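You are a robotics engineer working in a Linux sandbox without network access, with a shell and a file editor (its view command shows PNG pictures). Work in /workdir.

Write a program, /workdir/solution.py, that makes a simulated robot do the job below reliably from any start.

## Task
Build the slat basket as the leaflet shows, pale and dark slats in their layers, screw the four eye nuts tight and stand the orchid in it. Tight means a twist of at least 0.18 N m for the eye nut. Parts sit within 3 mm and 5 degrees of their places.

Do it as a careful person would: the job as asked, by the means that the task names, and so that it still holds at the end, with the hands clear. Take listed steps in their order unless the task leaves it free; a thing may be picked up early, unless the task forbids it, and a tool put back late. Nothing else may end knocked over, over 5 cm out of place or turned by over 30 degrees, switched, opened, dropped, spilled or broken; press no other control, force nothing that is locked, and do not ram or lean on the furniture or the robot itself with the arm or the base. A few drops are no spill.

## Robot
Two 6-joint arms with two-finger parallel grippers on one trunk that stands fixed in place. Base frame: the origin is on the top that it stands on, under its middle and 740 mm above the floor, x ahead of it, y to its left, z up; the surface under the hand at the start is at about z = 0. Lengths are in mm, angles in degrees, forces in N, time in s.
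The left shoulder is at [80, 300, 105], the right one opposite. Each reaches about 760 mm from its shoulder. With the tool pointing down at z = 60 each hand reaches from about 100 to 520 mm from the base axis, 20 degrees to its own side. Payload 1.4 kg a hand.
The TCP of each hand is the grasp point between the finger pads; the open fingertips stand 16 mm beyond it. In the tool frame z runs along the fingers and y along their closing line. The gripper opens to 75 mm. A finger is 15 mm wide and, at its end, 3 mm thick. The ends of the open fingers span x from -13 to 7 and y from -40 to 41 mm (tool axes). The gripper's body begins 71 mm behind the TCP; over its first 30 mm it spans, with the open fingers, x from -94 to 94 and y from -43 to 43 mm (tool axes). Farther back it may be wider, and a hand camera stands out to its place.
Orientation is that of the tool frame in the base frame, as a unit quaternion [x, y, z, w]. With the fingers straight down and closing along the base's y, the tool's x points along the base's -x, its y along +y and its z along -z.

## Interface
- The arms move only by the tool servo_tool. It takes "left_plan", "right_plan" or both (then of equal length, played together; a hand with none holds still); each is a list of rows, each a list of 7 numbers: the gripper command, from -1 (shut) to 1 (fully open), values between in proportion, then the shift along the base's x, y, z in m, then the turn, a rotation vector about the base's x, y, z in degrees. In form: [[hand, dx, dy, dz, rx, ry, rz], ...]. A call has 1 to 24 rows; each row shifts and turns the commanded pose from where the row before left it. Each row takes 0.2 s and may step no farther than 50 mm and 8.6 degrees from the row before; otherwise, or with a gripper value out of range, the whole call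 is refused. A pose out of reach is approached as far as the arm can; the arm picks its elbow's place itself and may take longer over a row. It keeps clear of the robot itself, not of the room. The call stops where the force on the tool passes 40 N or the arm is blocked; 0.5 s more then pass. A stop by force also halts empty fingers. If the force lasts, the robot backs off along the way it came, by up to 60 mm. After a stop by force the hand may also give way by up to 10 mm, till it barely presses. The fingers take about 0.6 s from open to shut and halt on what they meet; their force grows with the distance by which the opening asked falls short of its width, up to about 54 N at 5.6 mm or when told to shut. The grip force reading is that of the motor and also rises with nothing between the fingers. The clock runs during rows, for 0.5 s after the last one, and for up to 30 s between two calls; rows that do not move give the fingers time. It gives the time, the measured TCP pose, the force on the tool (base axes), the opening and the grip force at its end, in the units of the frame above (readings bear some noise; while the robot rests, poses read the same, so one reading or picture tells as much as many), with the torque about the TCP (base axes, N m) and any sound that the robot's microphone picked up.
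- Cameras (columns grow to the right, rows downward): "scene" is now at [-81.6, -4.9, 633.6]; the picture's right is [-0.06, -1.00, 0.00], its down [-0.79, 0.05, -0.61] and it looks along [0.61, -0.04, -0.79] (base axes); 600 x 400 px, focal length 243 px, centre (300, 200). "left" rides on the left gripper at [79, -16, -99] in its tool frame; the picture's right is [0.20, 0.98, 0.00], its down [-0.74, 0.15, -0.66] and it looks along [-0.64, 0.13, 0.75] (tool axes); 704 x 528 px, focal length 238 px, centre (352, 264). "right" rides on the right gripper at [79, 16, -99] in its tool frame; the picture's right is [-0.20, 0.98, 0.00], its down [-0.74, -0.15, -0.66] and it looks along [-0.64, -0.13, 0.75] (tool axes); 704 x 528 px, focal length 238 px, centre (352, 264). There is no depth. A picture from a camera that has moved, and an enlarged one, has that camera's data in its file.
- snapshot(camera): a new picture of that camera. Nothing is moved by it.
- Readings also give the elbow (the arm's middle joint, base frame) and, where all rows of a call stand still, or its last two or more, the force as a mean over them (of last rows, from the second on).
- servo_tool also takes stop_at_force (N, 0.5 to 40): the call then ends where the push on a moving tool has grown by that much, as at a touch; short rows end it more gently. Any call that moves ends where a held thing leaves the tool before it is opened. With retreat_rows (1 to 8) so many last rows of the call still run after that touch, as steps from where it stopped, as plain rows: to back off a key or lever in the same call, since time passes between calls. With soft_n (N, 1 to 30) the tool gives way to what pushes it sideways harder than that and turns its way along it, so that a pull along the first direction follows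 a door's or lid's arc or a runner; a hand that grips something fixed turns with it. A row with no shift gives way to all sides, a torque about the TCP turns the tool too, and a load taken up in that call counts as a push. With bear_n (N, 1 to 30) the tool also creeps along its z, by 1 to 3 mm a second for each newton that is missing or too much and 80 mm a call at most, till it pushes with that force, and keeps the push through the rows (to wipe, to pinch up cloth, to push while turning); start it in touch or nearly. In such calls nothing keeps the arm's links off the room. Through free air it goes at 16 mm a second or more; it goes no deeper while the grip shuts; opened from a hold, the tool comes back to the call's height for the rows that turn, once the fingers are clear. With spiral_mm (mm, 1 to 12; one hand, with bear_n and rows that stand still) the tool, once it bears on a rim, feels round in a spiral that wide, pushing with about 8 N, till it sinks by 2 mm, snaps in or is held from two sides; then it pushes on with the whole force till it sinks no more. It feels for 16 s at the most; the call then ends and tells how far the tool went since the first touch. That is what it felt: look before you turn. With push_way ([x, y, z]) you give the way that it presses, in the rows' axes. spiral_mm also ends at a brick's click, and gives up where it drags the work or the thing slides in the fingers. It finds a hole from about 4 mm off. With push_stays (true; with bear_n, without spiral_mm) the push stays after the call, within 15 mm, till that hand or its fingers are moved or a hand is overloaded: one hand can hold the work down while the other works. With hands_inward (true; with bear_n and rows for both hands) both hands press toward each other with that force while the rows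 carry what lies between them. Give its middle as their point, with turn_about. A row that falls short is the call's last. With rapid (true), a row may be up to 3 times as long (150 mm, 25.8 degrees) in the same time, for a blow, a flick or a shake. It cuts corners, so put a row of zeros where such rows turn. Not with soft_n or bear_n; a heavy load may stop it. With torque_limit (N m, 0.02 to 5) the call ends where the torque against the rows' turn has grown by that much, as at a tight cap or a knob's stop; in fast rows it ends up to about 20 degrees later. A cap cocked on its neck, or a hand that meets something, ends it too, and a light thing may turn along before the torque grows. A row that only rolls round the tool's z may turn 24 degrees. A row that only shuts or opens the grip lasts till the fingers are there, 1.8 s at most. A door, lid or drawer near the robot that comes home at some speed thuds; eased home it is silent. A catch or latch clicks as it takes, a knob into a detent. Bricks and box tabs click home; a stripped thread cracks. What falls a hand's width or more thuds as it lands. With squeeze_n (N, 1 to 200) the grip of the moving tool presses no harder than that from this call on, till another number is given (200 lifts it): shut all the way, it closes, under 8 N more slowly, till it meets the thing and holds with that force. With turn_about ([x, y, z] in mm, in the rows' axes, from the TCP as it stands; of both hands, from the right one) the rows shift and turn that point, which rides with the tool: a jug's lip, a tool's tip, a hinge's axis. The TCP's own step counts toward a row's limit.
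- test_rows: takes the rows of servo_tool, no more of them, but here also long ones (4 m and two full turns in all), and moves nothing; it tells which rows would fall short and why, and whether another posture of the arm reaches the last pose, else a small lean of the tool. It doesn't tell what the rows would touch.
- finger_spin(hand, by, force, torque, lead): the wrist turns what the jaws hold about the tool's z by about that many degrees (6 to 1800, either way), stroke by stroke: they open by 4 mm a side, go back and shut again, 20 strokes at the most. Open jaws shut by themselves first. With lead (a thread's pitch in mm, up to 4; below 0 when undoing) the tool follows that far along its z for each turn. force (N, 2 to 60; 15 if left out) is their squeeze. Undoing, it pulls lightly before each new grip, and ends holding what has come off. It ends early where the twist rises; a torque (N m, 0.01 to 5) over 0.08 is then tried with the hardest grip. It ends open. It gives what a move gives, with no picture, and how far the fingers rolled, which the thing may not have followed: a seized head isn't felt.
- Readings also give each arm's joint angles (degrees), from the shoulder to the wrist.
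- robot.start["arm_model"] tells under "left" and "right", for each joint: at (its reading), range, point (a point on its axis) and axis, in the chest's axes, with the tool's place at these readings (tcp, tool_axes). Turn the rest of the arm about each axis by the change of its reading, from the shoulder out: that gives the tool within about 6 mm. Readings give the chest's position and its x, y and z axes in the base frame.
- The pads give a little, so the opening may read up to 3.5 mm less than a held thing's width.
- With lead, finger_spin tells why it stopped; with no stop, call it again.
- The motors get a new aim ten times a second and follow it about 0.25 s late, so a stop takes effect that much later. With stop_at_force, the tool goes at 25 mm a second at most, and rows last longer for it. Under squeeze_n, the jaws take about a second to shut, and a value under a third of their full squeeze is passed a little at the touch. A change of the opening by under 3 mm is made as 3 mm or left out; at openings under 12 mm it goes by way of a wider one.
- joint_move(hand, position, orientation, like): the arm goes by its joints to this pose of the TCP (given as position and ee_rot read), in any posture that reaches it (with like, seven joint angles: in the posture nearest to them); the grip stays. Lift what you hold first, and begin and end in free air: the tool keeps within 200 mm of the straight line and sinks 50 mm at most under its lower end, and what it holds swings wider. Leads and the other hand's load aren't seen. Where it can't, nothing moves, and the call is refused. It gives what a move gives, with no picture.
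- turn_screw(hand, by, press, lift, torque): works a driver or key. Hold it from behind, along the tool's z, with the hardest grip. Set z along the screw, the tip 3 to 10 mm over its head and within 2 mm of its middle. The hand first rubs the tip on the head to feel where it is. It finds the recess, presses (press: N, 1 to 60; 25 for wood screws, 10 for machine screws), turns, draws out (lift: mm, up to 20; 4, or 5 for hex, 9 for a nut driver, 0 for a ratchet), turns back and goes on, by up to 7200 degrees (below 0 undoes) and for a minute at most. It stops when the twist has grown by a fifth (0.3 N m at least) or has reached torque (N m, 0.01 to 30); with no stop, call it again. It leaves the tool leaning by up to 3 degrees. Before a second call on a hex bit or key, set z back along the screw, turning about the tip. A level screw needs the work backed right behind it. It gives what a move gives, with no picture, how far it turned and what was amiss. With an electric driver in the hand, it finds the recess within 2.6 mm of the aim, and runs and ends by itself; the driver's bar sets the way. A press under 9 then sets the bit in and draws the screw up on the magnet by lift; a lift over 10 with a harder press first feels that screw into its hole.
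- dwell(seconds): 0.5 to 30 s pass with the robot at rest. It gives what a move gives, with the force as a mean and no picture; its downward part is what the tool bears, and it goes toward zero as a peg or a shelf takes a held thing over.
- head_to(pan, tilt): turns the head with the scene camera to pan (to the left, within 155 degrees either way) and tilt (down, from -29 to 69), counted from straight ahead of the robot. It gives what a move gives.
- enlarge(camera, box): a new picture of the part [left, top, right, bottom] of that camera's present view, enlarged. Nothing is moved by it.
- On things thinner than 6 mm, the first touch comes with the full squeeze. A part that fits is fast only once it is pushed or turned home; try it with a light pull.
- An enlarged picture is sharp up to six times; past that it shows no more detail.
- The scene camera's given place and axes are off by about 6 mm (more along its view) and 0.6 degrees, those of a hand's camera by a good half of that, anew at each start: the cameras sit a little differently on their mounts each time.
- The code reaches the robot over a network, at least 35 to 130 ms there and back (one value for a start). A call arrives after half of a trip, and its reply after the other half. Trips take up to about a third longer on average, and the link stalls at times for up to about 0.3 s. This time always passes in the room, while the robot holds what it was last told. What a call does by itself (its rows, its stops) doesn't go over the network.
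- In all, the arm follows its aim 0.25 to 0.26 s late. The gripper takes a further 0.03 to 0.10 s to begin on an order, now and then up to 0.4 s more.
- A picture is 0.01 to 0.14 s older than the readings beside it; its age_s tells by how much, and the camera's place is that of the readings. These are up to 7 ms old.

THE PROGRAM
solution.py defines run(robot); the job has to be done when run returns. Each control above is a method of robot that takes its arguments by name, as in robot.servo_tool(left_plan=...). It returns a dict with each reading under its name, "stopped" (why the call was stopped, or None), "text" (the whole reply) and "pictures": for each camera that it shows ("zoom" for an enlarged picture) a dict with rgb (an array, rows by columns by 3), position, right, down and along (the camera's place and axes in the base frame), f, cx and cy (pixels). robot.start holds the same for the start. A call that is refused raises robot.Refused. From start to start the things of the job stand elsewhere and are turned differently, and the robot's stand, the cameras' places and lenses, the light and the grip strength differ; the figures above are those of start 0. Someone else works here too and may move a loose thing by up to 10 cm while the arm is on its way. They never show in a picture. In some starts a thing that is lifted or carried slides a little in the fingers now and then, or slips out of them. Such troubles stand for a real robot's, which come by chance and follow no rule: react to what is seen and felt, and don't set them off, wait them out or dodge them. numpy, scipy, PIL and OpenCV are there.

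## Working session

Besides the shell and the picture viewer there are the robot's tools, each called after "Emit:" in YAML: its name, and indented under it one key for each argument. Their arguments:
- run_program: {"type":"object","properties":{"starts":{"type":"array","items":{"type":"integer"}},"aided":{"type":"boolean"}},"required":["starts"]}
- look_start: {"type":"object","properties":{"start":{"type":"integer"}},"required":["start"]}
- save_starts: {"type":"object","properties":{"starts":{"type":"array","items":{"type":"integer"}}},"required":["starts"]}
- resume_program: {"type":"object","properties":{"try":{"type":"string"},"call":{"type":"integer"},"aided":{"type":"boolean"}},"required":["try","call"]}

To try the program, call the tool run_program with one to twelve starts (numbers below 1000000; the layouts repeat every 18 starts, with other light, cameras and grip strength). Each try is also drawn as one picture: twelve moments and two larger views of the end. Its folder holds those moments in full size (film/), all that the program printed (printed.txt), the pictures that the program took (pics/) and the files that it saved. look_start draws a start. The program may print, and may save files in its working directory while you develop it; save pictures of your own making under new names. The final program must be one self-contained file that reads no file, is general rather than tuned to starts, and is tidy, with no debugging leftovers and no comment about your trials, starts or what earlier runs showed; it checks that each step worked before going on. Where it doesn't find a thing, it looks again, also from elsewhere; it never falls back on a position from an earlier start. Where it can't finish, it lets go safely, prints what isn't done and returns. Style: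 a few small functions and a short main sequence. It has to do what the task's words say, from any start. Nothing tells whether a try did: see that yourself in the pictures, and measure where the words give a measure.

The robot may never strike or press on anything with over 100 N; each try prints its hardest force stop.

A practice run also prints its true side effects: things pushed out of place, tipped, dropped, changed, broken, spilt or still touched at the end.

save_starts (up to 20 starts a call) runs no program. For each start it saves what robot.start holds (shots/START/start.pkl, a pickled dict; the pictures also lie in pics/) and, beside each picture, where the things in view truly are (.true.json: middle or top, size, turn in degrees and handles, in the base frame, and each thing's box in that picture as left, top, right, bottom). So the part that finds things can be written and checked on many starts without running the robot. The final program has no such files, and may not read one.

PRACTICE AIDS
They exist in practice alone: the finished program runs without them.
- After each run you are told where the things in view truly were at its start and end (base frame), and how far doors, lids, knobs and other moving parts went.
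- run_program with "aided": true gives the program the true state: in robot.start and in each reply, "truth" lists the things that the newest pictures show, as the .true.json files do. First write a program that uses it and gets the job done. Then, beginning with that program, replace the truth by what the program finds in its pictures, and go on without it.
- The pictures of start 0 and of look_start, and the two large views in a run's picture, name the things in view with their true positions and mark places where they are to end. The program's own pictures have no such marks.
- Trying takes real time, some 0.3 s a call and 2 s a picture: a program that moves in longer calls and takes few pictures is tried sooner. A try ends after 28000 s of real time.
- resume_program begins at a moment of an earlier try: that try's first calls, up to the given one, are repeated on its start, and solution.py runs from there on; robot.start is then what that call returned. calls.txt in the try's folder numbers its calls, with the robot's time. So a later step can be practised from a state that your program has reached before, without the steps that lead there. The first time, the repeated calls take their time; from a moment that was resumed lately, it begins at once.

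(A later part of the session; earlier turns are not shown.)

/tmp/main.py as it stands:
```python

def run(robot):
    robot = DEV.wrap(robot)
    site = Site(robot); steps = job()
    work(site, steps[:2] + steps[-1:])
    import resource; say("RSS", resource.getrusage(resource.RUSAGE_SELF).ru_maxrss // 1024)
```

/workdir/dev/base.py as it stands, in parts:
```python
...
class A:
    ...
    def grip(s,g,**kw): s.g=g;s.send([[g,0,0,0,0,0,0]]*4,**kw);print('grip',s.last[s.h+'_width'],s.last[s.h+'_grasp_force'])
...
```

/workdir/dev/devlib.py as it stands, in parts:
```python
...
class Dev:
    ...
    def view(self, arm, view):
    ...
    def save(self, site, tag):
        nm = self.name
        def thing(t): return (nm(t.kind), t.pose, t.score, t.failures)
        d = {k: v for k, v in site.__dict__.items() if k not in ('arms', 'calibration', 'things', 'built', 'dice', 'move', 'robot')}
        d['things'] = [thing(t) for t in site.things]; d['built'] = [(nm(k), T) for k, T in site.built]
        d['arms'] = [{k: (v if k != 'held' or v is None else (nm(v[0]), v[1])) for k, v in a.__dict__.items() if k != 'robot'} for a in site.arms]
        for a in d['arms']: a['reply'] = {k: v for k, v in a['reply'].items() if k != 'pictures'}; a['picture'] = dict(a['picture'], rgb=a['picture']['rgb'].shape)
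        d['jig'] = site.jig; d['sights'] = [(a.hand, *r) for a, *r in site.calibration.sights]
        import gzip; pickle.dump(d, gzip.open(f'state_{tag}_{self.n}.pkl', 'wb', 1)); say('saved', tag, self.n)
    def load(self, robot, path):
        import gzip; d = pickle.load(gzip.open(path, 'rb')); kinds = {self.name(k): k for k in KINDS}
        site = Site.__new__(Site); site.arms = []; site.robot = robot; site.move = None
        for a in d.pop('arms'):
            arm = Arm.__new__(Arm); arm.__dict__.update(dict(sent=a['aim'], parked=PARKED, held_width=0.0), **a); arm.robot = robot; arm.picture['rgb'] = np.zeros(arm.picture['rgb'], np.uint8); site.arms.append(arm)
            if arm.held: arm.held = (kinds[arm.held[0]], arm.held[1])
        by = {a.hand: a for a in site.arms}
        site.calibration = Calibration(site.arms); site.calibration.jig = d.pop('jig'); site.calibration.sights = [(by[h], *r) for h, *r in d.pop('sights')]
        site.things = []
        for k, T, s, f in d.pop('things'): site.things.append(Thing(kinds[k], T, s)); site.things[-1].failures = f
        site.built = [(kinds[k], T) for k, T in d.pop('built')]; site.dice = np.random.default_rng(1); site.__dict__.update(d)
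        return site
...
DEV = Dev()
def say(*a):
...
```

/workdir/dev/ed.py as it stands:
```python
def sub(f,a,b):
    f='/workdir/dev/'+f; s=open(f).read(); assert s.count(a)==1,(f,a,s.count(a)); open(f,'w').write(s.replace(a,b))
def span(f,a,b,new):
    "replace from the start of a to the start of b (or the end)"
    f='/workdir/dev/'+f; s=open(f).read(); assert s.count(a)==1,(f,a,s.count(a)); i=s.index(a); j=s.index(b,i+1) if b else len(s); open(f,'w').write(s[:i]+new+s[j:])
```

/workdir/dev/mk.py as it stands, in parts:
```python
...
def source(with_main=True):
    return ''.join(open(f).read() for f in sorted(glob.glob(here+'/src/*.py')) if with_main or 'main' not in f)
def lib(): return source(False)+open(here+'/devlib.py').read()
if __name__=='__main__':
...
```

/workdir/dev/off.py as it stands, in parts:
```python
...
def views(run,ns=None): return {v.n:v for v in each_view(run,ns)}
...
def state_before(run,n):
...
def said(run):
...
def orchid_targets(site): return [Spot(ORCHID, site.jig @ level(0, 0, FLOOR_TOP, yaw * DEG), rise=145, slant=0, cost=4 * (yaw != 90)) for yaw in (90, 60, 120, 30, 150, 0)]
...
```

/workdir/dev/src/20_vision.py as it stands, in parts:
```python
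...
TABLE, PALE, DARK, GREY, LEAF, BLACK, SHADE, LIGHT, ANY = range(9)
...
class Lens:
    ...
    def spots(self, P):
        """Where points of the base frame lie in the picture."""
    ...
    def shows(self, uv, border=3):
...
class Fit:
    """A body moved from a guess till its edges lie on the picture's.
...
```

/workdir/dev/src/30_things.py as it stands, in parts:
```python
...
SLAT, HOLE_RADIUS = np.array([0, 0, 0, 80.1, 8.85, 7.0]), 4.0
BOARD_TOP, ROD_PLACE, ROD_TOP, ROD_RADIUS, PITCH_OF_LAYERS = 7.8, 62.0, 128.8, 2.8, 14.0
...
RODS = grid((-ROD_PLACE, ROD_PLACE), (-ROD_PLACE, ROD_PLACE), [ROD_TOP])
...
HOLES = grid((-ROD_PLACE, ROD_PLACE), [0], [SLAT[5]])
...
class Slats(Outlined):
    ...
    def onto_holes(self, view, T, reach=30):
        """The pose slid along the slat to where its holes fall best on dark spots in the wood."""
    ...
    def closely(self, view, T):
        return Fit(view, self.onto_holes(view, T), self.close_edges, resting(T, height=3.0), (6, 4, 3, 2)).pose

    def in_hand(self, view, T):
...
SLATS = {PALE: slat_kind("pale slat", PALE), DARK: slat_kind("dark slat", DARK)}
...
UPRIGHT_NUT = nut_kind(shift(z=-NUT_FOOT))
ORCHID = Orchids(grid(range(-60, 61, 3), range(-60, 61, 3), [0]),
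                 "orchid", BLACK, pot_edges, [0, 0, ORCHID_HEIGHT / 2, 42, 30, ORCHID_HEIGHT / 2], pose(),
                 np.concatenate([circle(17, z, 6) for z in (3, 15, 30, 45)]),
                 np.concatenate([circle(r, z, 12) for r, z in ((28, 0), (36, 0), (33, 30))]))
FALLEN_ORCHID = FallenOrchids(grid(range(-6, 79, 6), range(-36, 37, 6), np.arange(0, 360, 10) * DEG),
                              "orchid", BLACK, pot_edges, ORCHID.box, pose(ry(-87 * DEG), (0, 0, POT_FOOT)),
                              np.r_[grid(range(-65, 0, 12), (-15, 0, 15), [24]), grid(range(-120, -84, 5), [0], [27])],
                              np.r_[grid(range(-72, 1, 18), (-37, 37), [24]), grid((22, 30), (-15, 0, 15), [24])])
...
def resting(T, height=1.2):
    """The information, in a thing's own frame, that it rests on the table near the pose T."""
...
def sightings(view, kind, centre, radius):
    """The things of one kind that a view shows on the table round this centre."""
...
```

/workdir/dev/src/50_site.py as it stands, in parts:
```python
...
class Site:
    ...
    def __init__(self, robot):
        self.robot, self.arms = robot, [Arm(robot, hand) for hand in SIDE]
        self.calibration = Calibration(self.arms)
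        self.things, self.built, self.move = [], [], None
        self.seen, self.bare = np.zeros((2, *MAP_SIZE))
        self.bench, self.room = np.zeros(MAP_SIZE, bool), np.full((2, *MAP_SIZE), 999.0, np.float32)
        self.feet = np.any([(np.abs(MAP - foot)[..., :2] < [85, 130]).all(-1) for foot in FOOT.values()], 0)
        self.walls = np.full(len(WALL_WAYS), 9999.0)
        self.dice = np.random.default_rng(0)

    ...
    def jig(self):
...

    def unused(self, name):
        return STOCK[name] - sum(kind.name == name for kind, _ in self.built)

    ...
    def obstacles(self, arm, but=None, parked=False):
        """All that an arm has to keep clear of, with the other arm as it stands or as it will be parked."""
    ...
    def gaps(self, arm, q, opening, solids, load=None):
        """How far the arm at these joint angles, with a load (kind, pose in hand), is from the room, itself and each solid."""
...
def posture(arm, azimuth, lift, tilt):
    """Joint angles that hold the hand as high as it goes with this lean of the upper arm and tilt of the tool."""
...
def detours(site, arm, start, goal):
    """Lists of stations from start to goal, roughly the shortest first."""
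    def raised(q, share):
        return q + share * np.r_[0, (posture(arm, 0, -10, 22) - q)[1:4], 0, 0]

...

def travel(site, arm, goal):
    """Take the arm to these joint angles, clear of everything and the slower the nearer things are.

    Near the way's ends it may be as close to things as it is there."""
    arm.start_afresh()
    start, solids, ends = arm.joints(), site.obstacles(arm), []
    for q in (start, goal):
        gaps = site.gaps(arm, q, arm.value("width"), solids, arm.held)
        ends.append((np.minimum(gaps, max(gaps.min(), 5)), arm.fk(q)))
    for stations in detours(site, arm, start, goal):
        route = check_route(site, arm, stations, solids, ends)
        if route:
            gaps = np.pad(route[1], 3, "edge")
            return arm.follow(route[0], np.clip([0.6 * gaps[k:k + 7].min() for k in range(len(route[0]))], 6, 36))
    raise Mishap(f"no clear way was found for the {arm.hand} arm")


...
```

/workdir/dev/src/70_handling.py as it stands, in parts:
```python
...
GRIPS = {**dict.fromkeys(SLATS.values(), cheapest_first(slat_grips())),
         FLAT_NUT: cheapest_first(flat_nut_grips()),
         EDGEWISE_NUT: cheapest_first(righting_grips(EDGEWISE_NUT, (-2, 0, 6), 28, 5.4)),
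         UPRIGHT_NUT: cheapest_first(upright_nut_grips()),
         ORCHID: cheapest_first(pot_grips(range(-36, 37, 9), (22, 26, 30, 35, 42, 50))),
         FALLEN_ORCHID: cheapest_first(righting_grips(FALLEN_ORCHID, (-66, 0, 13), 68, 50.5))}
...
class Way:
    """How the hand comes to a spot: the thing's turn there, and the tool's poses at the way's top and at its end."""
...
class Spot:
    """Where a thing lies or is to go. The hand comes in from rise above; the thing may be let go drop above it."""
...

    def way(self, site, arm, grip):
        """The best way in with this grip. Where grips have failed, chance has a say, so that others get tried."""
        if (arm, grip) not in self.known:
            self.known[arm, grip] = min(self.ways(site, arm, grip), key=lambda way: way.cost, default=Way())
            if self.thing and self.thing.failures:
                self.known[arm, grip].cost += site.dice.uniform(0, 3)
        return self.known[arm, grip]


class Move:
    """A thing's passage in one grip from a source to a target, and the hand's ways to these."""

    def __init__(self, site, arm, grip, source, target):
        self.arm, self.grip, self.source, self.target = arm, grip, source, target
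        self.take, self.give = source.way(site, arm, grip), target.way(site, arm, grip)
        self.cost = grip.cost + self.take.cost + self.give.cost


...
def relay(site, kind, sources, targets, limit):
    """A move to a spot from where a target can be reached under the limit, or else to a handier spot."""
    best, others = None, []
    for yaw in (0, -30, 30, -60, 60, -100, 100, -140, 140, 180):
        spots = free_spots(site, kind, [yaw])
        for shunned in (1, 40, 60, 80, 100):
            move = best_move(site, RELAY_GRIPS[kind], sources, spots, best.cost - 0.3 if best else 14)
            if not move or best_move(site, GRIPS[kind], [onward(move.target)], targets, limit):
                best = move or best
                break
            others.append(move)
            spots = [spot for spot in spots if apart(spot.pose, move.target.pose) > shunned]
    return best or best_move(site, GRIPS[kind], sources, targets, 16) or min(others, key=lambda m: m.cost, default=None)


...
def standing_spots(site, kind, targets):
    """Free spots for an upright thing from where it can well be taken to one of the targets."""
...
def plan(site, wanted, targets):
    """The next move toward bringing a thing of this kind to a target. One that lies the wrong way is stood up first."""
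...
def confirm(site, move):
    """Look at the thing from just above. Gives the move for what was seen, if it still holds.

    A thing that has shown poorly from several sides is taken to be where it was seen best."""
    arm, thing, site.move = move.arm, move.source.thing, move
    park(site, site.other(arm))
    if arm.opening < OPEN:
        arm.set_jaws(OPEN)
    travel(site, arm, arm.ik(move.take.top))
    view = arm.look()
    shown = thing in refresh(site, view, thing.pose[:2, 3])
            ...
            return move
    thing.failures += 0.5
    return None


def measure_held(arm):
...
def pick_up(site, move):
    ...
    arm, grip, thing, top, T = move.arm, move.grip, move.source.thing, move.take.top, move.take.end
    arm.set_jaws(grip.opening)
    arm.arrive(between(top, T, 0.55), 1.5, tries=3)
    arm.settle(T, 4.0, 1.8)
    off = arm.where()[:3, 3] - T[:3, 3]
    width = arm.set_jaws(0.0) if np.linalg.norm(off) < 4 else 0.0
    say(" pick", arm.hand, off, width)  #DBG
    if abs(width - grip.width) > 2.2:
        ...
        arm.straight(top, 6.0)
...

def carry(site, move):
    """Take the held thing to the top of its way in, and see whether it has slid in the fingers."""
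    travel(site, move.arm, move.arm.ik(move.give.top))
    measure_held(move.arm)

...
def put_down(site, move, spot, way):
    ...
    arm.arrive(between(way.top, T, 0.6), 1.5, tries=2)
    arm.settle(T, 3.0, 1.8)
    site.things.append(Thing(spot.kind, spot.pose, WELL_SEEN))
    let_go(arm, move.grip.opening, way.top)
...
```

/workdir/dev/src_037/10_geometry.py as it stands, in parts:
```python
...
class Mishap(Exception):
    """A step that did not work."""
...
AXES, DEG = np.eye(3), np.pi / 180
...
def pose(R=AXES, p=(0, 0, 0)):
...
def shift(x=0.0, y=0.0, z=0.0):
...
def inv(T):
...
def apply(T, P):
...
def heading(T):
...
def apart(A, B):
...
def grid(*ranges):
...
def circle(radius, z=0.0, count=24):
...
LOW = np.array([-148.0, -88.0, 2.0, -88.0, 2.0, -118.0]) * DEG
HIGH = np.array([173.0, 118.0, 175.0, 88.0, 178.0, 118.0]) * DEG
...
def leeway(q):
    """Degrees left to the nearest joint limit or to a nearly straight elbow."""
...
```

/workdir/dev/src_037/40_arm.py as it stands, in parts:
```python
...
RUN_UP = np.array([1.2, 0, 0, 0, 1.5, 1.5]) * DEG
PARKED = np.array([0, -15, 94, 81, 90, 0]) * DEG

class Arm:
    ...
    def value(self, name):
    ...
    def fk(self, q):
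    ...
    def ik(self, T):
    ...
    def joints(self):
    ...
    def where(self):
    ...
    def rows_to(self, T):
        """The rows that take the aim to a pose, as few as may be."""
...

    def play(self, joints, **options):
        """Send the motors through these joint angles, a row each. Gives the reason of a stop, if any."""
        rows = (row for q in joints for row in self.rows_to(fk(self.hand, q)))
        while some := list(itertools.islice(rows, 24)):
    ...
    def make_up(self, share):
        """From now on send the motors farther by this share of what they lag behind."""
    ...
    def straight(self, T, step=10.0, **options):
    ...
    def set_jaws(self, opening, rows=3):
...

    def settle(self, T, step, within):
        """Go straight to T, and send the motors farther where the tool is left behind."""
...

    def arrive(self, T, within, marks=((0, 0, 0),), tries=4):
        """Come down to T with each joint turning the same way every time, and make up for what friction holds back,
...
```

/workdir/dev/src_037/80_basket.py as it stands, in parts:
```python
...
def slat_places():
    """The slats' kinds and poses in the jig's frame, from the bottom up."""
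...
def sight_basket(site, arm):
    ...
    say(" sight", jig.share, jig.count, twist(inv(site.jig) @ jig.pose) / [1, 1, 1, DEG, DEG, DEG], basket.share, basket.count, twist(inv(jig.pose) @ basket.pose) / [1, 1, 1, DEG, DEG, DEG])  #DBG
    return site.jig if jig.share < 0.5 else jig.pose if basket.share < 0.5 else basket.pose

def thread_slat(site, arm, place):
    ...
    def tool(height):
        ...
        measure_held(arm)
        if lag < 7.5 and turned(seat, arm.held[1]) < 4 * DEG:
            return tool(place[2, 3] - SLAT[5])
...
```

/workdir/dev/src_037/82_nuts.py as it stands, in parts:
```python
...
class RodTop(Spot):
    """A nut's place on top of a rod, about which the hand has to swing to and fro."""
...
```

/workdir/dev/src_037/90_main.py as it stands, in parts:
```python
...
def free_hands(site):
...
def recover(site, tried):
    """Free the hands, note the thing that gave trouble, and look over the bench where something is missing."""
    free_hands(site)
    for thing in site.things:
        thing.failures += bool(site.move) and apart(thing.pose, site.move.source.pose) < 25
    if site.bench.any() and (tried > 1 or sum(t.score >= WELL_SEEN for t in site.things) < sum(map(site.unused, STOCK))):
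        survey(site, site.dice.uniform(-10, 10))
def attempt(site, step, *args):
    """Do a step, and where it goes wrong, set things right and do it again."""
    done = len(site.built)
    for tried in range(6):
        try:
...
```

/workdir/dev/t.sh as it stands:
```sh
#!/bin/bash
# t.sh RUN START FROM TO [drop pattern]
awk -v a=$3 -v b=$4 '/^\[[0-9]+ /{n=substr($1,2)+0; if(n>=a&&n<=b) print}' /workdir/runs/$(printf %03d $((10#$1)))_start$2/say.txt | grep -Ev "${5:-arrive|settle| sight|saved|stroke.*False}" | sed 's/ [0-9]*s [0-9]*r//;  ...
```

```bash
cd /workdir/dev; cat > /tmp/e.py <<'E'
from ed import *
sub('src/40_arm.py','''    def play(self, joints, **options):
''','''    def within_limits(self, q):
        """The aim for these motor angles, held back where its command would pass a joint's limit."""
        ahead = ik(self.hand, self.sent) - ik(self.hand, self.aim)
        return fk(self.hand, np.clip(q + ahead, LOW + 0.7 * DEG, HIGH - 0.7 * DEG) - ahead)

    def play(self, joints, **options):
''')
sub('src/40_arm.py','self.rows_to(fk(self.hand, q)))','self.rows_to(self.within_limits(q)))')
span('src/40_arm.py','    def settle(self, T, step, within):','    def arrive','''    def settle(self, T, step):
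        """Go straight to T, and send the motors farther where friction leaves the tool behind. Gives the miss."""
        self.straight(T, step)
        for _ in range(2):
            say("  settle", self.where()[:3, 3] - T[:3, 3], self.value("contact_force"))  #DBG
            if 1.8 < apart(self.where(), T) < BLOCKED:
                self.make_up(0.8)
                self.straight(T, 2.0)
        return self.where()[:3, 3] - T[:3, 3]

''')
sub('src/40_arm.py','''PARKED = np''','''BLOCKED = 8.0  # a greater lag than this is not friction's
PARKED = np''')
sub('src/70_handling.py','''    arm.settle(T, 4.0, 1.8)
    off = arm.where()[:3, 3] - T[:3, 3]
''','''    off = arm.settle(T, 4.0)
''')
sub('src/70_handling.py','''    arm.settle(T, 3.0, 1.8)
''','''    if np.linalg.norm(arm.settle(T, 3.0)) > BLOCKED and spot is not move.source:
        raise Mishap(f"something lies where the {spot.kind.name} was to be put")
''')
sub('src/80_basket.py','lag < 7.5','lag < 5')
sub('src/80_basket.py','''    return site.jig if jig.share < 0.5''','''    if max(jig.share, basket.share) < 0.2:
        raise Mishap("the basket does not show in its place")
    return site.jig if jig.share < 0.5''')
sub('src/82_nuts.py','''    carry(site, move)
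''','''    carry(site, move)
    if (move.grip.tool @ arm.held[1])[2, 3] < -6:
        raise Mishap("an eye nut has slid out too far to be turned")
''')
# memory of postures that went wrong
span('src/70_handling.py','    def way(self, site, arm, grip):','class Move','''    def way(self, site, arm, grip):
        """The best way in with this grip."""
        if (arm, grip) not in self.known:
            ways = list(self.ways(site, arm, grip))
            for way, (other, q) in itertools.product(ways, site.shunned):
                way.cost += (other is arm) * 2 * np.exp(-np.sum((arm.ik(way.end) - q) ** 2) / (25 * DEG) ** 2)
            self.known[arm, grip] = min(ways, key=lambda way: way.cost, default=Way())
        return self.known[arm, grip]


''')
sub('src/50_site.py','''        self.things, self.built, self.move = [], [], None
''','''        self.things, self.built, self.move = [], [], None
        self.shunned = []  # the arms and postures with which the present step has gone wrong
''')
sub('src/50_site.py','''    def unused(self, name):
''','''    def shun(self, arm, *ways):
        self.shunned += [(arm, arm.ik(way.end)) for way in ways]

    def unused(self, name):
''')
sub('src/70_handling.py','''    thing.failures += 0.5
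    return None
''','''    thing.failures += 0.5
    site.shun(arm, site.move.take)
    return None
''')
sub('src/70_handling.py','''        arm.set_jaws(grip.opening)
        arm.straight(top, 6.0)
''','''        site.shun(arm, move.take)
        arm.set_jaws(grip.opening)
        arm.straight(top, 6.0)
''')
sub('src/70_handling.py','''        for shunned in (1, 40, 60, 80, 100):''','''        for radius in (1, 40, 60, 80, 100):''')
sub('src/70_handling.py','''move.target.pose) > shunned]''','''move.target.pose) > radius]''')
sub('src/90_main.py','''    """Free the hands, note the thing that gave trouble, and look over the bench where something is missing."""
    free_hands(site)
    for thing in site.things:
        thing.failures += bool(site.move) and apart(thing.pose, site.move.source.pose) < 25
''','''    """Free the hands, note the move that gave trouble, and look over the bench where something is missing."""
    free_hands(site)
    if site.move:
        site.shun(site.move.arm, site.move.take, site.move.give)
        for thing in site.things:
            thing.failures += apart(thing.pose, site.move.source.pose) < 25
''')
sub('src/90_main.py','''    done = len(site.built)
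''','''    done, site.shunned = len(site.built), []
''')
sub('devlib.py',"'move', 'robot')","'move', 'robot', 'shunned')")
sub('devlib.py',"site.move = None","site.move = None; site.shunned = []")
E
PYTHONPATH=. python3 /tmp/e.py; python3 mk.py; cat > /tmp/a.py <<'E'
import sys; sys.path.insert(0,'/workdir/dev'); from off import *
S=[]
for run in sorted(glob.glob('/workdir/runs/03[67]_*')):
    run=os.path.basename(run)
    for n,l in said(run):
        if l.startswith('  settle'): S.append((np.linalg.norm(vec(l)[0]),run,n))
S.sort(reverse=True); print(len(S),np.percentile([s[0] for s in S],[50,90,99]),[(round(a,1),r[1:3]+r[-2:],n) for a,r,n in S[:30]])
E
python3 /tmp/a.py; W=200 ./t.sh 37 57 535 560
```

```text
2235 lines
1794 [1.39 2.55 7.47] [(np.float64(26.2), '3757', 1634), (np.float64(17.0), '3757', 589), (np.float64(15.2), '3755', 915), (np.float64(15.0), '3755', 920), (np.float64(14.9), '3755', 925), (np.float64(14.7), '3755', 936), (np.float64(14.5), '3755', 941), (np.float64(14.4), '3755', 931), (np.float64(14.3), '3755', 921), (np.float64(14.2), '3755', 942), (np.float64(14.1), '3755', 937), (np.float64(13.7), '3755', 926), (np.float64(13.7), '3755', 932), (np.float64(13.2), '3755', 914), (np.float64(10.8), '3759', 1315), (np.float64(9.2), '3653', 195), (np.float64(8.7), '3784', 1783), (np.float64(8.5), '3784', 1782), (np.float64(7.4), '3759', 882), (np.float64(7.4), '3757', 1709), (np.float64(7.4), '3759', 688), (np.float64(7.3), '3759', 881), (np.float64(7.0), '3759', 689), (np.float64(6.2), '3650', 1319), (np.float64(6.2), '3757', 759), (np.float64(6.1), '3757', 235), (np.float64(5.4), '3758', 1141), (np.float64(5.3), '3784', 917), (np.float64(5.1), '3664', 361), (np.float64(5.0), '3662', 1072)]
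[535]  probe [0. 0.] 1.21 [0.2 0.4 0.2] [ 0.12 -0.01  1.21  0.39 -0.01  1.22]
[536]  held 0.78 97 [ 1.27 -0.21 -1.29  0.05 -0.7   0.02]
[537]  down 0.0 [ 0.11 -0.23  2.02] [-0.2  1.2  0.5]
[539] DONE lay slat 8
[539] move pale slat right 0.0 [249.88 -37.74] [ 376.85 -267.18   84.8 ] [ 0.64 13.76] 19.95 17.2 True
[542]   seen [('pale slat', [252.0, -32.0], 0.65), ('pale slat', [314.0, 40.0], 0.62)]
[542]  confirm True 0.87 [18.68 22.6  -0.24] 7.73
[542] move pale slat right 1.25 [268.57 -15.14] [ 376.85 -267.18   84.8 ] [ 0.64 13.76] 20.01 17.2 True
[544]   seen [('pale slat', [315.0, 40.0], 0.71)]
[544] move pale slat right 1.03 [513.61 -29.4 ] [ 376.85 -267.18   84.8 ] [-2.97 13.51] 32.06 17.2 True
[546]   seen [('pale slat', [519.0, -31.0], 0.83), ('pale slat', [317.0, 37.0], 0.41)]
[546]  confirm True 0.95 [ 5.5  -1.71 -1.5 ] 6.29
[546] move pale slat right 1.14 [314.72  39.72] [ 376.85 -267.18   84.8 ] [-1.17 13.73] 25.89 17.2 True
[549]   seen [('pale slat', [314.0, 42.0], 0.82)]
[549]  confirm True 0.95 [-0.77  2.29 -1.45] 6.55
[555]  pick right [-0.01  0.55  0.6 ] 16.8
[557]  held 0.81 125 [ 0.97  0.3   3.27  0.54  0.21 -0.45]
[559]  held 0.87 124 [-0.42  0.04  0.15  0.17  0.16  0.08]
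```

```bash
cd /workdir/dev; cat > /tmp/a.py <<'E'
import sys; sys.path.insert(0,'/workdir/dev'); from off import *
def holes(self,view,T,reach=30):
    slides = np.arange(-reach, reach + 0.1, 1.0)
    inner, outer = (view.spots(apply(T, slides[:, None, None, None] * AXES[0] + HOLES[:, None] + circle(r, 0, 10))) for r in (HOLE_RADIUS - 1.5, HOLE_RADIUS + 1.8))
    darker = np.clip(view.tone(SHADE, inner) - view.tone(SHADE, outer), -0.3, 0.3) * view.tone(self.tone, outer)
    scores = (darker * view.shows(inner) * view.shows(outer)).mean(-1).sum(-1)
    wood=view.tone(self.tone, outer).mean(-1)*view.tone(self.tone,inner).mean(-1)
    return slides[scores.argmax()],scores.max()
for run in sys.argv[1:]:
    cur=None;L=[]
    for n,l in said(run):
        if l.startswith('move'): cur=l if 'slat' in l else None
        if l.startswith('walled'): cur=None
        if cur and l.startswith(' confirm'): L.append((n,PALE if 'pale' in cur else DARK,vec(cur)[0],vec(l)[0]))
    V=views(run,[x[0] for x in L]); out=[]
    for n,tone,p,d in L:
        v=V[n]; S=[t for t in sightings(v,SLATS[tone],p,170) if np.linalg.norm(t.pose[:2,3]-p)<45]
        if not S: continue
        t=max(S,key=lambda t:t.score); s,sc=holes(t.kind,v,t.pose)
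        a=Fit(v,t.pose,t.kind.close_edges,resting(t.pose,3.0),(6,4,3,2)); b=Fit(v,t.pose@shift(s),t.kind.close_edges,resting(t.pose,3.0),(6,4,3,2))
        out.append(f'{n}:{s:.0f}/{sc:.2f}'+(f'({a.share:.2f}x{a.count}>{b.share:.2f}x{b.count})' if abs(s)>6 else ''))
    print(run,' '.join(out),flush=True)
E
(python3 /tmp/a.py 037_start57 036_start50 036_start53 037_start59 > /tmp/o1 2>&1 &  python3 /tmp/a.py 037_start68 037_start84 036_start62 036_start64 > /tmp/o2 2>&1; wait); cat /tmp/o1 /tmp/o2
```

```text
037_start57 142:-1/0.56 163:0/0.58 186:1/0.54 212:1/0.59 228:24/0.20(0.50x139>0.50x139) 230:0/0.57 255:0/0.54 278:0/0.56 300:0/0.27 406:-1/0.27 495:-18/0.28(0.46x125>1.00x90) 520:-1/0.50 542:24/0.22(0.49x139>0.53x139) 546:-1/0.54 549:-1/0.55 578:0/0.58 658:20/0.09(0.53x139>0.50x139) 670:26/0.07(0.49x139>0.48x126) 689:-2/0.53 715:1/0.58 734:-1/0.29 756:-1/0.53 779:1/0.59 801:-1/0.55 803:-1/0.55
036_start50 142:-1/0.56 163:0/0.58 186:30/0.41(0.58x139>0.86x125) 209:-1/0.59 233:-1/0.49 253:1/0.55 275:0/0.59 298:-23/0.27(0.43x125>1.00x90) 323:1/0.59 341:-1/0.58 370:1/0.54 393:-1/0.58 414:-1/0.56 437:2/0.53 463:0/0.58 484:0/0.57 489:0/0.49 560:0/0.56
036_start53 144:-1/0.58 168:-1/0.56 191:0/0.50 214:0/0.59 238:1/0.55 259:0/0.55 281:1/0.55 310:0/0.58 332:0/0.47 358:-1/0.57 383:1/0.44 403:-1/0.55 434:-30/0.17(0.54x119>1.00x86) 436:0/0.59 454:-1/0.59 477:0/0.48 500:-1/0.57
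037_start59 142:-1/0.57 162:-1/0.59 183:-16/0.51(0.53x131>0.98x125) 205:1/0.59 230:0/0.58 246:-25/0.03(0.53x135>0.58x101) 257:-26/0.04(0.54x133>0.55x110) 275:0/0.52 302:1/0.53 330:0/0.59 398:-2/0.59 524:-2/0.27 586:-5/0.43 600:1/0.57 627:0/0.59 665:-1/0.54 697:0/0.59 715:-1/0.59 741:1/0.57 770:-1/0.59 801:0/0.53 837:1/0.56 868:-1/0.52 888:1/0.33 993:1/0.30 1008:1/0.54
037_start68 142:-1/0.58 169:1/0.59 194:9/0.56(0.62x136>0.87x133) 216:-1/0.59 218:1/0.58 245:-1/0.45 269:0/0.54 291:1/0.57 315:-1/0.56 389:0/0.54 488:1/0.52 602:1/0.51 704:18/-0.02(0.53x129>0.42x139) 715:-21/0.06(0.55x139>0.46x133) 733:0/0.59 824:1/0.59 851:-1/0.59 870:-1/0.59 919:1/0.56 945:12/0.58(0.47x133>0.99x127) 964:-1/0.59 1047:2/0.54 1073:0/0.52 1104:-1/0.26 1106:-1/0.27 1122:-1/0.54
037_start84 159:-1/0.57 173:-1/0.56 195:-1/0.59 218:2/0.58 240:0/0.59 265:0/0.53 292:0/0.50 345:1/0.56 370:0/0.59 403:1/0.59 422:-1/0.59 497:1/0.57 524:1/0.58 526:1/0.57 544:-1/0.56 589:-1/0.58 607:-1/0.59 638:0/0.54 661:1/0.46
036_start62 142:-1/0.58 164:-1/0.59 187:-11/0.57(0.51x137>0.83x127) 209:-1/0.60 232:0/0.57 252:1/0.55 273:-10/0.49(0.79x131>0.92x129) 308:1/0.50 346:1/0.59 364:-1/0.59 387:1/0.57 410:1/0.55 479:1/0.52 508:1/0.58 533:-1/0.53 568:-1/0.57
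036_start64 142:-1/0.57 163:-1/0.59 186:2/0.51 212:2/0.49 235:0/0.53 261:-1/0.54 282:0/0.59 323:0/0.45 356:-2/0.56 381:-1/0.59 408:-1/0.55 429:1/0.29 452:1/0.47 475:1/0.53 477:0/0.55
```

```bash
cd /workdir/dev; sed -i 's|        out.append(f.{n}:{s:.0f}/{sc:.2f}.*|        out.append((round(b.share,2),n,s,round(sc,2)))|; s|print(run,. ..join(out),flush=True)|print(run,[(float(a),n,int(s),round(float(c),2)) for a,n,s,c in sorted(out)[:7]],flush=True)|' /tmp/a.py
(python3 /tmp/a.py 037_start57 036_start50 036_start53 037_start59 036_start51 036_start67 > /tmp/o1 2>&1 &  python3 /tmp/a.py 037_start68 037_start84 036_start62 036_start64 036_start54 036_start65 > /tmp/o2 2>&1; wait); cat /tmp/o1 /tmp/o2
```

```text
037_start57 [(0.48, 670, 26, 0.07), (0.5, 228, 24, 0.2), (0.5, 658, 20, 0.09), (0.53, 542, 24, 0.22), (0.95, 520, -1, 0.5), (0.96, 255, 0, 0.54), (0.99, 186, 1, 0.54)]
036_start50 [(0.86, 186, 30, 0.41), (0.91, 437, 2, 0.53), (0.97, 393, -1, 0.58), (0.98, 209, -1, 0.59), (0.98, 341, -1, 0.58), (0.99, 142, -1, 0.56), (0.99, 163, 0, 0.58)]
036_start53 [(0.84, 144, -1, 0.58), (0.86, 191, 0, 0.5), (0.86, 332, 0, 0.47), (0.88, 168, -1, 0.56), (0.91, 403, -1, 0.55), (0.91, 454, -1, 0.59), (0.94, 477, 0, 0.48)]
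037_start59 [(0.55, 257, -26, 0.04), (0.58, 246, -25, 0.03), (0.71, 888, 1, 0.33), (0.88, 205, 1, 0.59), (0.94, 275, 0, 0.52), (0.94, 524, -2, 0.27), (0.97, 142, -1, 0.57)]
036_start51 [(0.94, 507, 1, 0.53), (0.98, 385, -1, 0.58), (0.99, 234, 0, 0.5), (0.99, 276, -1, 0.33), (0.99, 299, 0, 0.51), (0.99, 345, 1, 0.57), (0.99, 425, 1, 0.46)]
036_start67 [(0.81, 186, -15, 0.53), (0.94, 257, -10, 0.53), (0.96, 236, 1, 0.51), (0.99, 210, -1, 0.59), (0.99, 451, 1, 0.58), (1.0, 142, -1, 0.59), (1.0, 163, -1, 0.56)]
037_start68 [(0.42, 704, 18, -0.02), (0.46, 715, -21, 0.06), (0.87, 194, 9, 0.56), (0.96, 602, 1, 0.51), (0.96, 1047, 2, 0.54), (0.97, 216, -1, 0.59), (0.97, 245, -1, 0.45)]
037_start84 [(0.91, 218, 2, 0.58), (0.97, 345, 1, 0.56), (0.98, 292, 0, 0.5), (0.99, 497, 1, 0.57), (0.99, 524, 1, 0.58), (0.99, 544, -1, 0.56), (0.99, 638, 0, 0.54)]
036_start62 [(0.83, 187, -11, 0.57), (0.86, 346, 1, 0.59), (0.87, 209, -1, 0.6), (0.88, 508, 1, 0.58), (0.92, 273, -10, 0.49), (0.94, 387, 1, 0.57), (0.94, 410, 1, 0.55)]
036_start64 [(0.91, 186, 2, 0.51), (0.95, 452, 1, 0.47), (0.97, 235, 0, 0.53), (0.98, 356, -2, 0.56), (0.99, 408, -1, 0.55), (1.0, 142, -1, 0.57), (1.0, 163, -1, 0.59)]
036_start54 [(0.94, 253, 1, 0.53), (0.94, 541, -1, 0.54), (0.95, 337, 0, 0.51), (0.99, 274, -1, 0.5), (0.99, 446, -2, 0.57), (1.0, 160, 0, 0.58), (1.0, 185, -1, 0.59)]
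036_start65 [(0.89, 164, -3, 0.51), (0.91, 142, 1, 0.57), (0.91, 361, -1, 0.58), (0.92, 251, -1, 0.49), (0.92, 280, 2, 0.57), (0.94, 185, -2, 0.51), (0.95, 318, 1, 0.48)]
```

```bash
cd /workdir/dev; cat > /tmp/e.py <<'E'
from ed import *
sub('src/30_things.py','''        return Fit(view, self.onto_holes(view, T), self.close_edges, resting(T, height=3.0), (6, 4, 3, 2)).pose
''','''        fit = Fit(view, self.onto_holes(view, T), self.close_edges, resting(T, height=3.0), (6, 4, 3, 2))
        return fit.pose if fit.share > 0.65 else T
''')
E
PYTHONPATH=. python3 /tmp/e.py; W=190 ./t.sh 37 57 1620 1960 'arrive|settle| sight|saved|seen' | head -50; ls /workdir/runs/037_start57/state*| tail -22 | xargs -n1 basename | tr '\n' ' '
```

```text
[1620]    step 91.78 88.0 0.37 [-0.4 -1.5  0.3] [-0.16  0.23  0.43] 27.0 None
[1620]  tight 1978.0 0.37
[1622] DONE screw on eye nut 4
[1622] move fallen right 4.08 [ 470.04 -653.08] [241.13 -50.21  22.3 ] [ 4.57 29.98] 40.01 46.5 False
[1626]  confirm True 1.07 [ 5.88 -0.93 -0.47] 22.04
[1626] move fallen right 5.78 [ 475.93 -654.01] [241.13 -50.21  22.3 ] [ 8.57 32.75] 27.55 46.5 False
[1628] move fallen right 6.22 [ 475.93 -654.01] [241.13 -50.21  22.3 ] [ 8.57 32.75] 27.55 46.5 False
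[1630]  confirm True 1.07 [-7.34 -3.85  0.52] 22.57
[1634] TROUBLE the right arm is held up
[1634] move fallen right 7.22 [ 468.58 -657.86] [241.13 -50.21  22.3 ] [ 4.57 29.98] 40.0 46.5 False
[1635] RESYNC 29.77 4.63
[1637]  confirm False 1.07 [0. 0. 0.] 22.57
[1639] TROUBLE the right arm is held up
[1640] RESYNC 33.94 4.67
[1698] move fallen right 7.92 [ 468.58 -657.86] [241.13 -50.21  22.3 ] [ 4.57 29.98] 40.0 46.5 False
[1702]  confirm True 1.07 [ -30.44 -120.89   -2.4 ] 20.17
[1702] move fallen right 7.66 [ 438.14 -778.74] [ 364.2  -354.83   22.3 ] [ 7.36 40.75] 41.51 46.5 False
[1705]  confirm False 1.07 [0. 0. 0.] 20.17
[1711]  pick right [-0.57  0.19 -0.01] 47.3
[1715] INJECT drop fallen [324.9, -429.0, 84.8] 0.0 None
[1715] stop right injected drop
[1715] TROUBLE the right arm was stopped: injected drop
[1776] move fallen right 1.12 [ 342.94 -417.58] [241.13 -50.21   0.  ] [ 2.09 72.64] 37.0 50.5 False
[1780]  confirm True 0.98 [ 2.36 -0.85 -0.77] 20.98
[1785]  pick right [ 0.21 -0.46 -0.92] 50.5
[1786] TROUBLE no clear way was found for the right arm
[1853] move fallen right 1.13 [ 346.04 -415.75] [241.13 -50.21   0.  ] [ 2.09 72.64] 37.0 50.5 False
[1857]  confirm True 0.95 [-3.09 -5.35 -0.26] 21.57
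[1862]  pick right [0.62 0.16 0.6 ] 50.7
[1863] TROUBLE no clear way was found for the right arm
[1931] move fallen right 1.14 [ 351.24 -413.3 ] [241.13 -50.21   0.  ] [ 2.09 72.64] 36.99 50.5 False
[1935]  confirm True 0.99 [ 2.58 -0.31 -1.1 ] 20.79
[1940]  pick right [-0.81  0.25  0.01] 50.3
[1941] TROUBLE no clear way was found for the right arm
state_18_1622.pkl state_1_160.pkl state_2_181.pkl state_3_208.pkl state_4_251.pkl state_5_275.pkl state_6_297.pkl state_7_516.pkl state_8_539.pkl state_9_575.pkl state_trouble_1006.pkl state_trouble_1079.pkl state_trouble_1634.pkl state_trouble_1639.pkl state_trouble_1715.pkl state_trouble_1786.pkl state_trouble_1863.pkl state_trouble_1941.pkl state_trouble_222.pkl state_trouble_336.pkl state_trouble_426.pkl state_trouble_589.pkl 
```

```bash
cd /workdir/dev; cat > /tmp/a.py <<'E'
import sys; sys.path.insert(0,'/workdir/dev'); from off import *
site=state_before('037_start57',1786); arm=site.arms[1]; L=site.arms[0]
print(arm.joints()/DEG, L.joints()/DEG, L.parked/DEG, arm.held[0].name, site.jig[:3,3],heading(site.jig)/DEG)
sp=[s for s in standing_spots(site,ORCHID,orchid_targets(site)) if np.linalg.norm(s.pose[:2,3]-[241.13,-50.21])<2]
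solids=site.obstacles(arm)
for s in sp:
  for g in GRIPS[FALLEN_ORCHID]:
    w=s.way(site,arm,g)
    if w.cost<3 and abs(g.tool[2,3]-72.64)<.1 and np.abs(g.tool@arm.held[1]-np.eye(4))[:3,:3].max()<.1:
        q=arm.ik(w.top); G=site.gaps(arm,q,50,solids,arm.held); print('goal',q/DEG,w.cost,G.min(),G.argmin(),len(G),solids[G.argmin()-3][0][:3,3]); goal=q
G=site.gaps(arm,arm.joints(),50,solids,arm.held); print('start',G.min(),G.argmin(),solids[G.argmin()-3][0][:3,3])
arm.follow=lambda w,s: print('route',len(w),min(s))
t=time.time()
try: travel(site,arm,goal)
except Mishap as e: print(e)
print(time.time()-t)
for k,st in enumerate(itertools.islice(detours(site,arm,arm.joints(),goal),25)):
    W=np.concatenate([np.linspace(a,b,12) for a,b in zip(st,st[1:])]); G=np.array([site.gaps(arm,q,50,solids,arm.held) for q in W]); i,j=np.unravel_index(G.argmin(),G.shape)
    print(k,i,j,G.min().round(),solids[j-3][0][:3,3].round() if j>2 else '',end=' | ')
E
python3 /tmp/a.py
```

```text
[-69.2   11.6  118.61  63.3   56.42  69.41] [-50.03 -14.54  93.76  80.89  89.99  -0.57] [-50. -15.  94.  81.  90.   0.] orchid [ 376.61 -205.18    0.  ] 0.21992824507257508
goal [ 65.1  -33.95 140.9   26.95 108.93  18.33] 0.9424600026278029 42.88417582867429 29 69 [ 376.61 -205.18    3.9 ]
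start 66.13616586114048 2 [ 440.08 -144.72  124.77]
no clear way was found for the right arm
2.4436562061309814
0 5 61 -11.0 [ 314. -269.  144.] | 1 17 61 -11.0 [ 314. -269.  144.] | 2 18 54 -7.0 [ 315. -205.   99.] | 3 17 50 -7.0 [ 315. -205.   71.] | 4 18 54 -7.0 [ 315. -205.   99.] | 5 17 47 -7.0 [ 377. -267.   57.] | 6 21 56 -7.0 [ 376. -143.  113.] | 7 17 55 -7.0 [ 377. -267.  113.] | 8 17 47 -7.0 [ 377. -267.   57.] | 9 16 55 -7.0 [ 377. -267.  113.] | 10 20 52 -7.0 [ 376. -143.   85.] | 11 16 50 -7.0 [ 315. -205.   71.] | 12 17 55 -7.0 [ 377. -267.  113.] | 13 18 50 -7.0 [ 315. -205.   71.] | 14 17 55 -7.0 [ 377. -267.  113.] | 15 16 54 -7.0 [ 315. -205.   99.] | 16 19 56 -7.0 [ 376. -143.  113.] | 17 17 55 -7.0 [ 377. -267.  113.] | 18 20 54 -7.0 [ 315. -205.   99.] | 19 20 56 -7.0 [ 376. -143.  113.] | 20 16 55 -7.0 [ 377. -267.  113.] | 21 20 54 -6.0 [ 315. -205.   99.] | 22 17 61 -4.0 [ 314. -269.  144.] | 23 20 63 -3.0 [ 315. -143.  144.] | 24 17 61 8.0 [ 314. -269.  144.] | 
```

```bash
cd /workdir/dev; cat > /tmp/e.py <<'E'
from ed import *
span('src/50_site.py','    def raised(q, share):','def travel','''    def raised(q, share, tilt=22):
        return q + share * np.r_[0, (posture(arm, 0, -10, tilt) - q)[1:4], 0, 0]

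    yield [start, goal]
    for a, b in sorted(grid(*2 * [(0, 0.15, 0.3, 0.6, 1)]).tolist(), key=sum)[1:]:
        yield [start, raised(start, a), raised(goal, b), goal]
    for tilt in np.linspace(22, 50, 150):
        a, b = (raised(q, site.dice.uniform(0, 0.4)) + site.dice.normal(0, 7 * DEG, 6) for q in (start, goal))
        if min(arm.leeway(a), arm.leeway(b)) > 1:
            yield [start, a, raised(a, 0.8, tilt), raised(b, 0.8, tilt), b, goal]


''')
E
PYTHONPATH=. python3 /tmp/e.py; sed -i '/^for k,st in/,$d' /tmp/a.py; python3 /tmp/a.py; cat > /tmp/a.py <<'E'
import sys; sys.path.insert(0,'/workdir/dev'); from off import *
# replay: every step's first plan and its routes, from saved states
for run in sys.argv[1:]:
    out=[];t0=time.time()
    for k in range(1,20):
        fs=glob.glob(f'/workdir/runs/{run}/state_{k-1+1}_*.pkl')
        if not fs: continue
        site=DEV.load(None,fs[0]); nb=len(site.built)
        if nb<14:
            kind,place=list(slat_places())[nb]; tg=[Spot(kind, site.jig @ place, rise=ROD_TOP + SLAT[5] + 16 - place[2, 3], slant=0, drop=30)]
        elif nb<18: kind=UPRIGHT_NUT; tg=[RodTop(site.jig@shift(*RODS[nb-14]))]
        elif nb==18: kind=ORCHID; tg=orchid_targets(site)
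        else: continue
        try:
            m=plan(site,kind,tg); arm=m.arm; r=[]
            arm.follow=lambda w,s: r.append(len(w)); arm.start_afresh=lambda:None
            oth=site.other(arm); oth.joints=lambda o=oth:o.parked
            travel(site,arm,arm.ik(m.take.top))
            q=arm.ik(m.take.top); arm.joints=lambda:q; site.things.remove(m.source.thing); arm.held=(m.source.kind,inv(m.grip.tool)); arm.reply=dict(arm.reply,**{arm.hand+'_width':m.grip.width})
            travel(site,arm,arm.ik(m.give.top)); out.append(f'{nb}:{r[0]}/{r[1]}')
        except Mishap as e: out.append(f'{nb}:FAIL {e}')
    print(run,round(time.time()-t0),' '.join(out),flush=True)
E
(python3 /tmp/a.py 036_start50 036_start51 036_start52 036_start53 036_start54 036_start61 037_start58 037_start80 > /tmp/o1 2>&1 &  python3 /tmp/a.py 036_start62 036_start63 036_start64 036_start65 036_start66 036_start67 037_start68 037_start84 > /tmp/o2 2>&1; wait); cat /tmp/o1 /tmp/o2
```

```text
[-69.2   11.6  118.61  63.3   56.42  69.41] [-50.03 -14.54  93.76  80.89  89.99  -0.57] [-50. -15.  94.  81.  90.   0.] orchid [ 376.61 -205.18    0.  ] 0.21992824507257508
goal [ 65.1  -33.95 140.9   26.95 108.93  18.33] 0.9424600026278029 42.88417582867429 29 69 [ 376.61 -205.18    3.9 ]
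start 66.13616586114048 2 [ 440.08 -144.72  124.77]
route 129 13.474533606462769
1.7114949226379395
036_start50 58 1:22/21 2:16/42 3:37/31 4:23/36 5:26/46 6:47/43 7:44/39 8:39/44 9:24/46 10:49/41 11:42/38 12:36/27 13:23/35 14:55/19 15:42/19 16:43/37 17:51/33 18:37/39
036_start51 63 1:34/20 2:17/45 3:39/32 4:37/29 5:53/73 6:33/42 7:37/37 8:33/38 9:58/38 10:46/24 11:57/24 12:53/54 13:29/13 14:44/24 15:46/20 16:67/34 17:85/79 18:40/42
036_start52 19 1:40/21 2:19/45 3:14/38 4:56/37 5:27/43 6:47/52 7:31/43 8:31/45 9:68/73 10:28/56 11:60/58 12:26/28 13:30/50 14:52/21 15:39/20 16:50/28 17:28/30 18:44/53
036_start53 50 1:59/60 2:18/32 3:25/54 4:29/28 5:28/47 6:50/45 7:49/60 8:48/59 9:68/60 10:48/21 11:31/51 12:30/30 13:33/41 14:54/31 15:48/62 16:83/67 17:FAIL no eye nut can be gripped
036_start54 26 1:47/49 2:42/47 3:52/53 4:56/32 5:33/53 6:44/51 7:39/36 8:38/30 9:26/48 10:45/57 11:20/44 12:16/45 13:39/57 14:41/23 15:33/22 16:40/24 17:33/29 18:38/45
036_start61 29 1:26/23 2:30/46 3:34/38 4:31/22 5:16/41 6:31/46 7:42/47 8:55/65 9:64/49 10:18/31 11:78/79 12:32/27 13:29/41 14:34/73 15:34/62 16:37/67 17:36/24 18:12/38
037_start58 66 1:45/27 2:26/47 3:38/31 4:41/27 5:22/50 6:46/49 7:33/33 8:44/50 9:42/20 10:26/31 11:31/41 12:17/45 13:21/43 14:29/9 15:33/24 16:41/52 17:37/37 18:40/97
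037_start80 44 1:52/51 2:16/41 3:42/53 4:22/32 5:30/39 6:37/33 7:35/48 8:40/45 9:40/29 10:60/54 11:56/54 12:28/36 13:39/52 14:48/21 15:32/24 16:35/53 17:26/32 18:71/65
036_start62 60 1:52/51 2:15/41 3:42/53 4:22/32 5:30/38 6:37/33 7:37/48 8:39/45 9:40/29 10:56/54 11:54/54 12:26/35 13:28/50 14:49/25 15:34/25 16:40/24 17:70/61
036_start63 34 1:36/26 2:15/46 3:42/51 4:42/38 5:27/43 6:45/49 7:45/30 8:31/43 9:44/30 10:47/59 11:46/52 12:27/28 13:28/45 14:50/17 15:43/71 16:45/26 17:23/9 18:51/53
036_start64 47 1:42/23 2:16/40 3:41/32 4:20/27 5:23/40 6:50/44 7:43/50 8:26/66 9:21/45 10:52/61 11:63/51 12:29/29 13:25/37 14:48/26 15:33/19 16:43/38 17:35/42 18:43/51
036_start65 50 1:22/27 2:35/43 3:57/55 4:30/29 5:31/50 6:60/60 7:31/35 8:43/41 9:42/27 10:41/57 11:18/42 12:57/36 13:76/120 14:43/29 15:35/43 16:48/69 17:31/17
036_start66 55 1:20/25 2:51/62 3:51/51 4:22/30 5:26/50 6:51/44 7:43/32 8:39/45 9:31/39 10:47/54 11:53/50 12:39/36 13:31/46 14:46/38 15:31/19 16:40/24 17:34/16
036_start67 78 1:32/18 2:26/46 3:37/47 4:36/32 5:19/45 6:58/51 7:35/41 8:31/31 9:40/31 10:51/25 11:65/69 12:43/54 13:31/51 14:53/19 15:60/57 16:49/48 17:32/33 18:36/35
037_start68 56 1:23/27 2:16/46 3:43/55 4:24/36 5:26/46 6:49/45 7:48/33 8:41/23 9:23/45 10:44/42 11:42/39 12:27/30 13:32/51 14:55/19 15:40/21 16:43/36 17:33/45 18:47/17
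037_start84 56 1:20/25 2:50/63 3:51/51 4:22/30 5:27/50 6:59/52 7:38/50 8:39/45 9:31/39 10:43/53 11:24/50 12:28/26 13:33/47 14:48/37 15:83/25 16:92/25 17:33/16 18:33/47
```

```bash
cd /workdir/dev; python3 mk.py; rm -rf src_038; cp -r src src_038
```

```text
2236 lines
```

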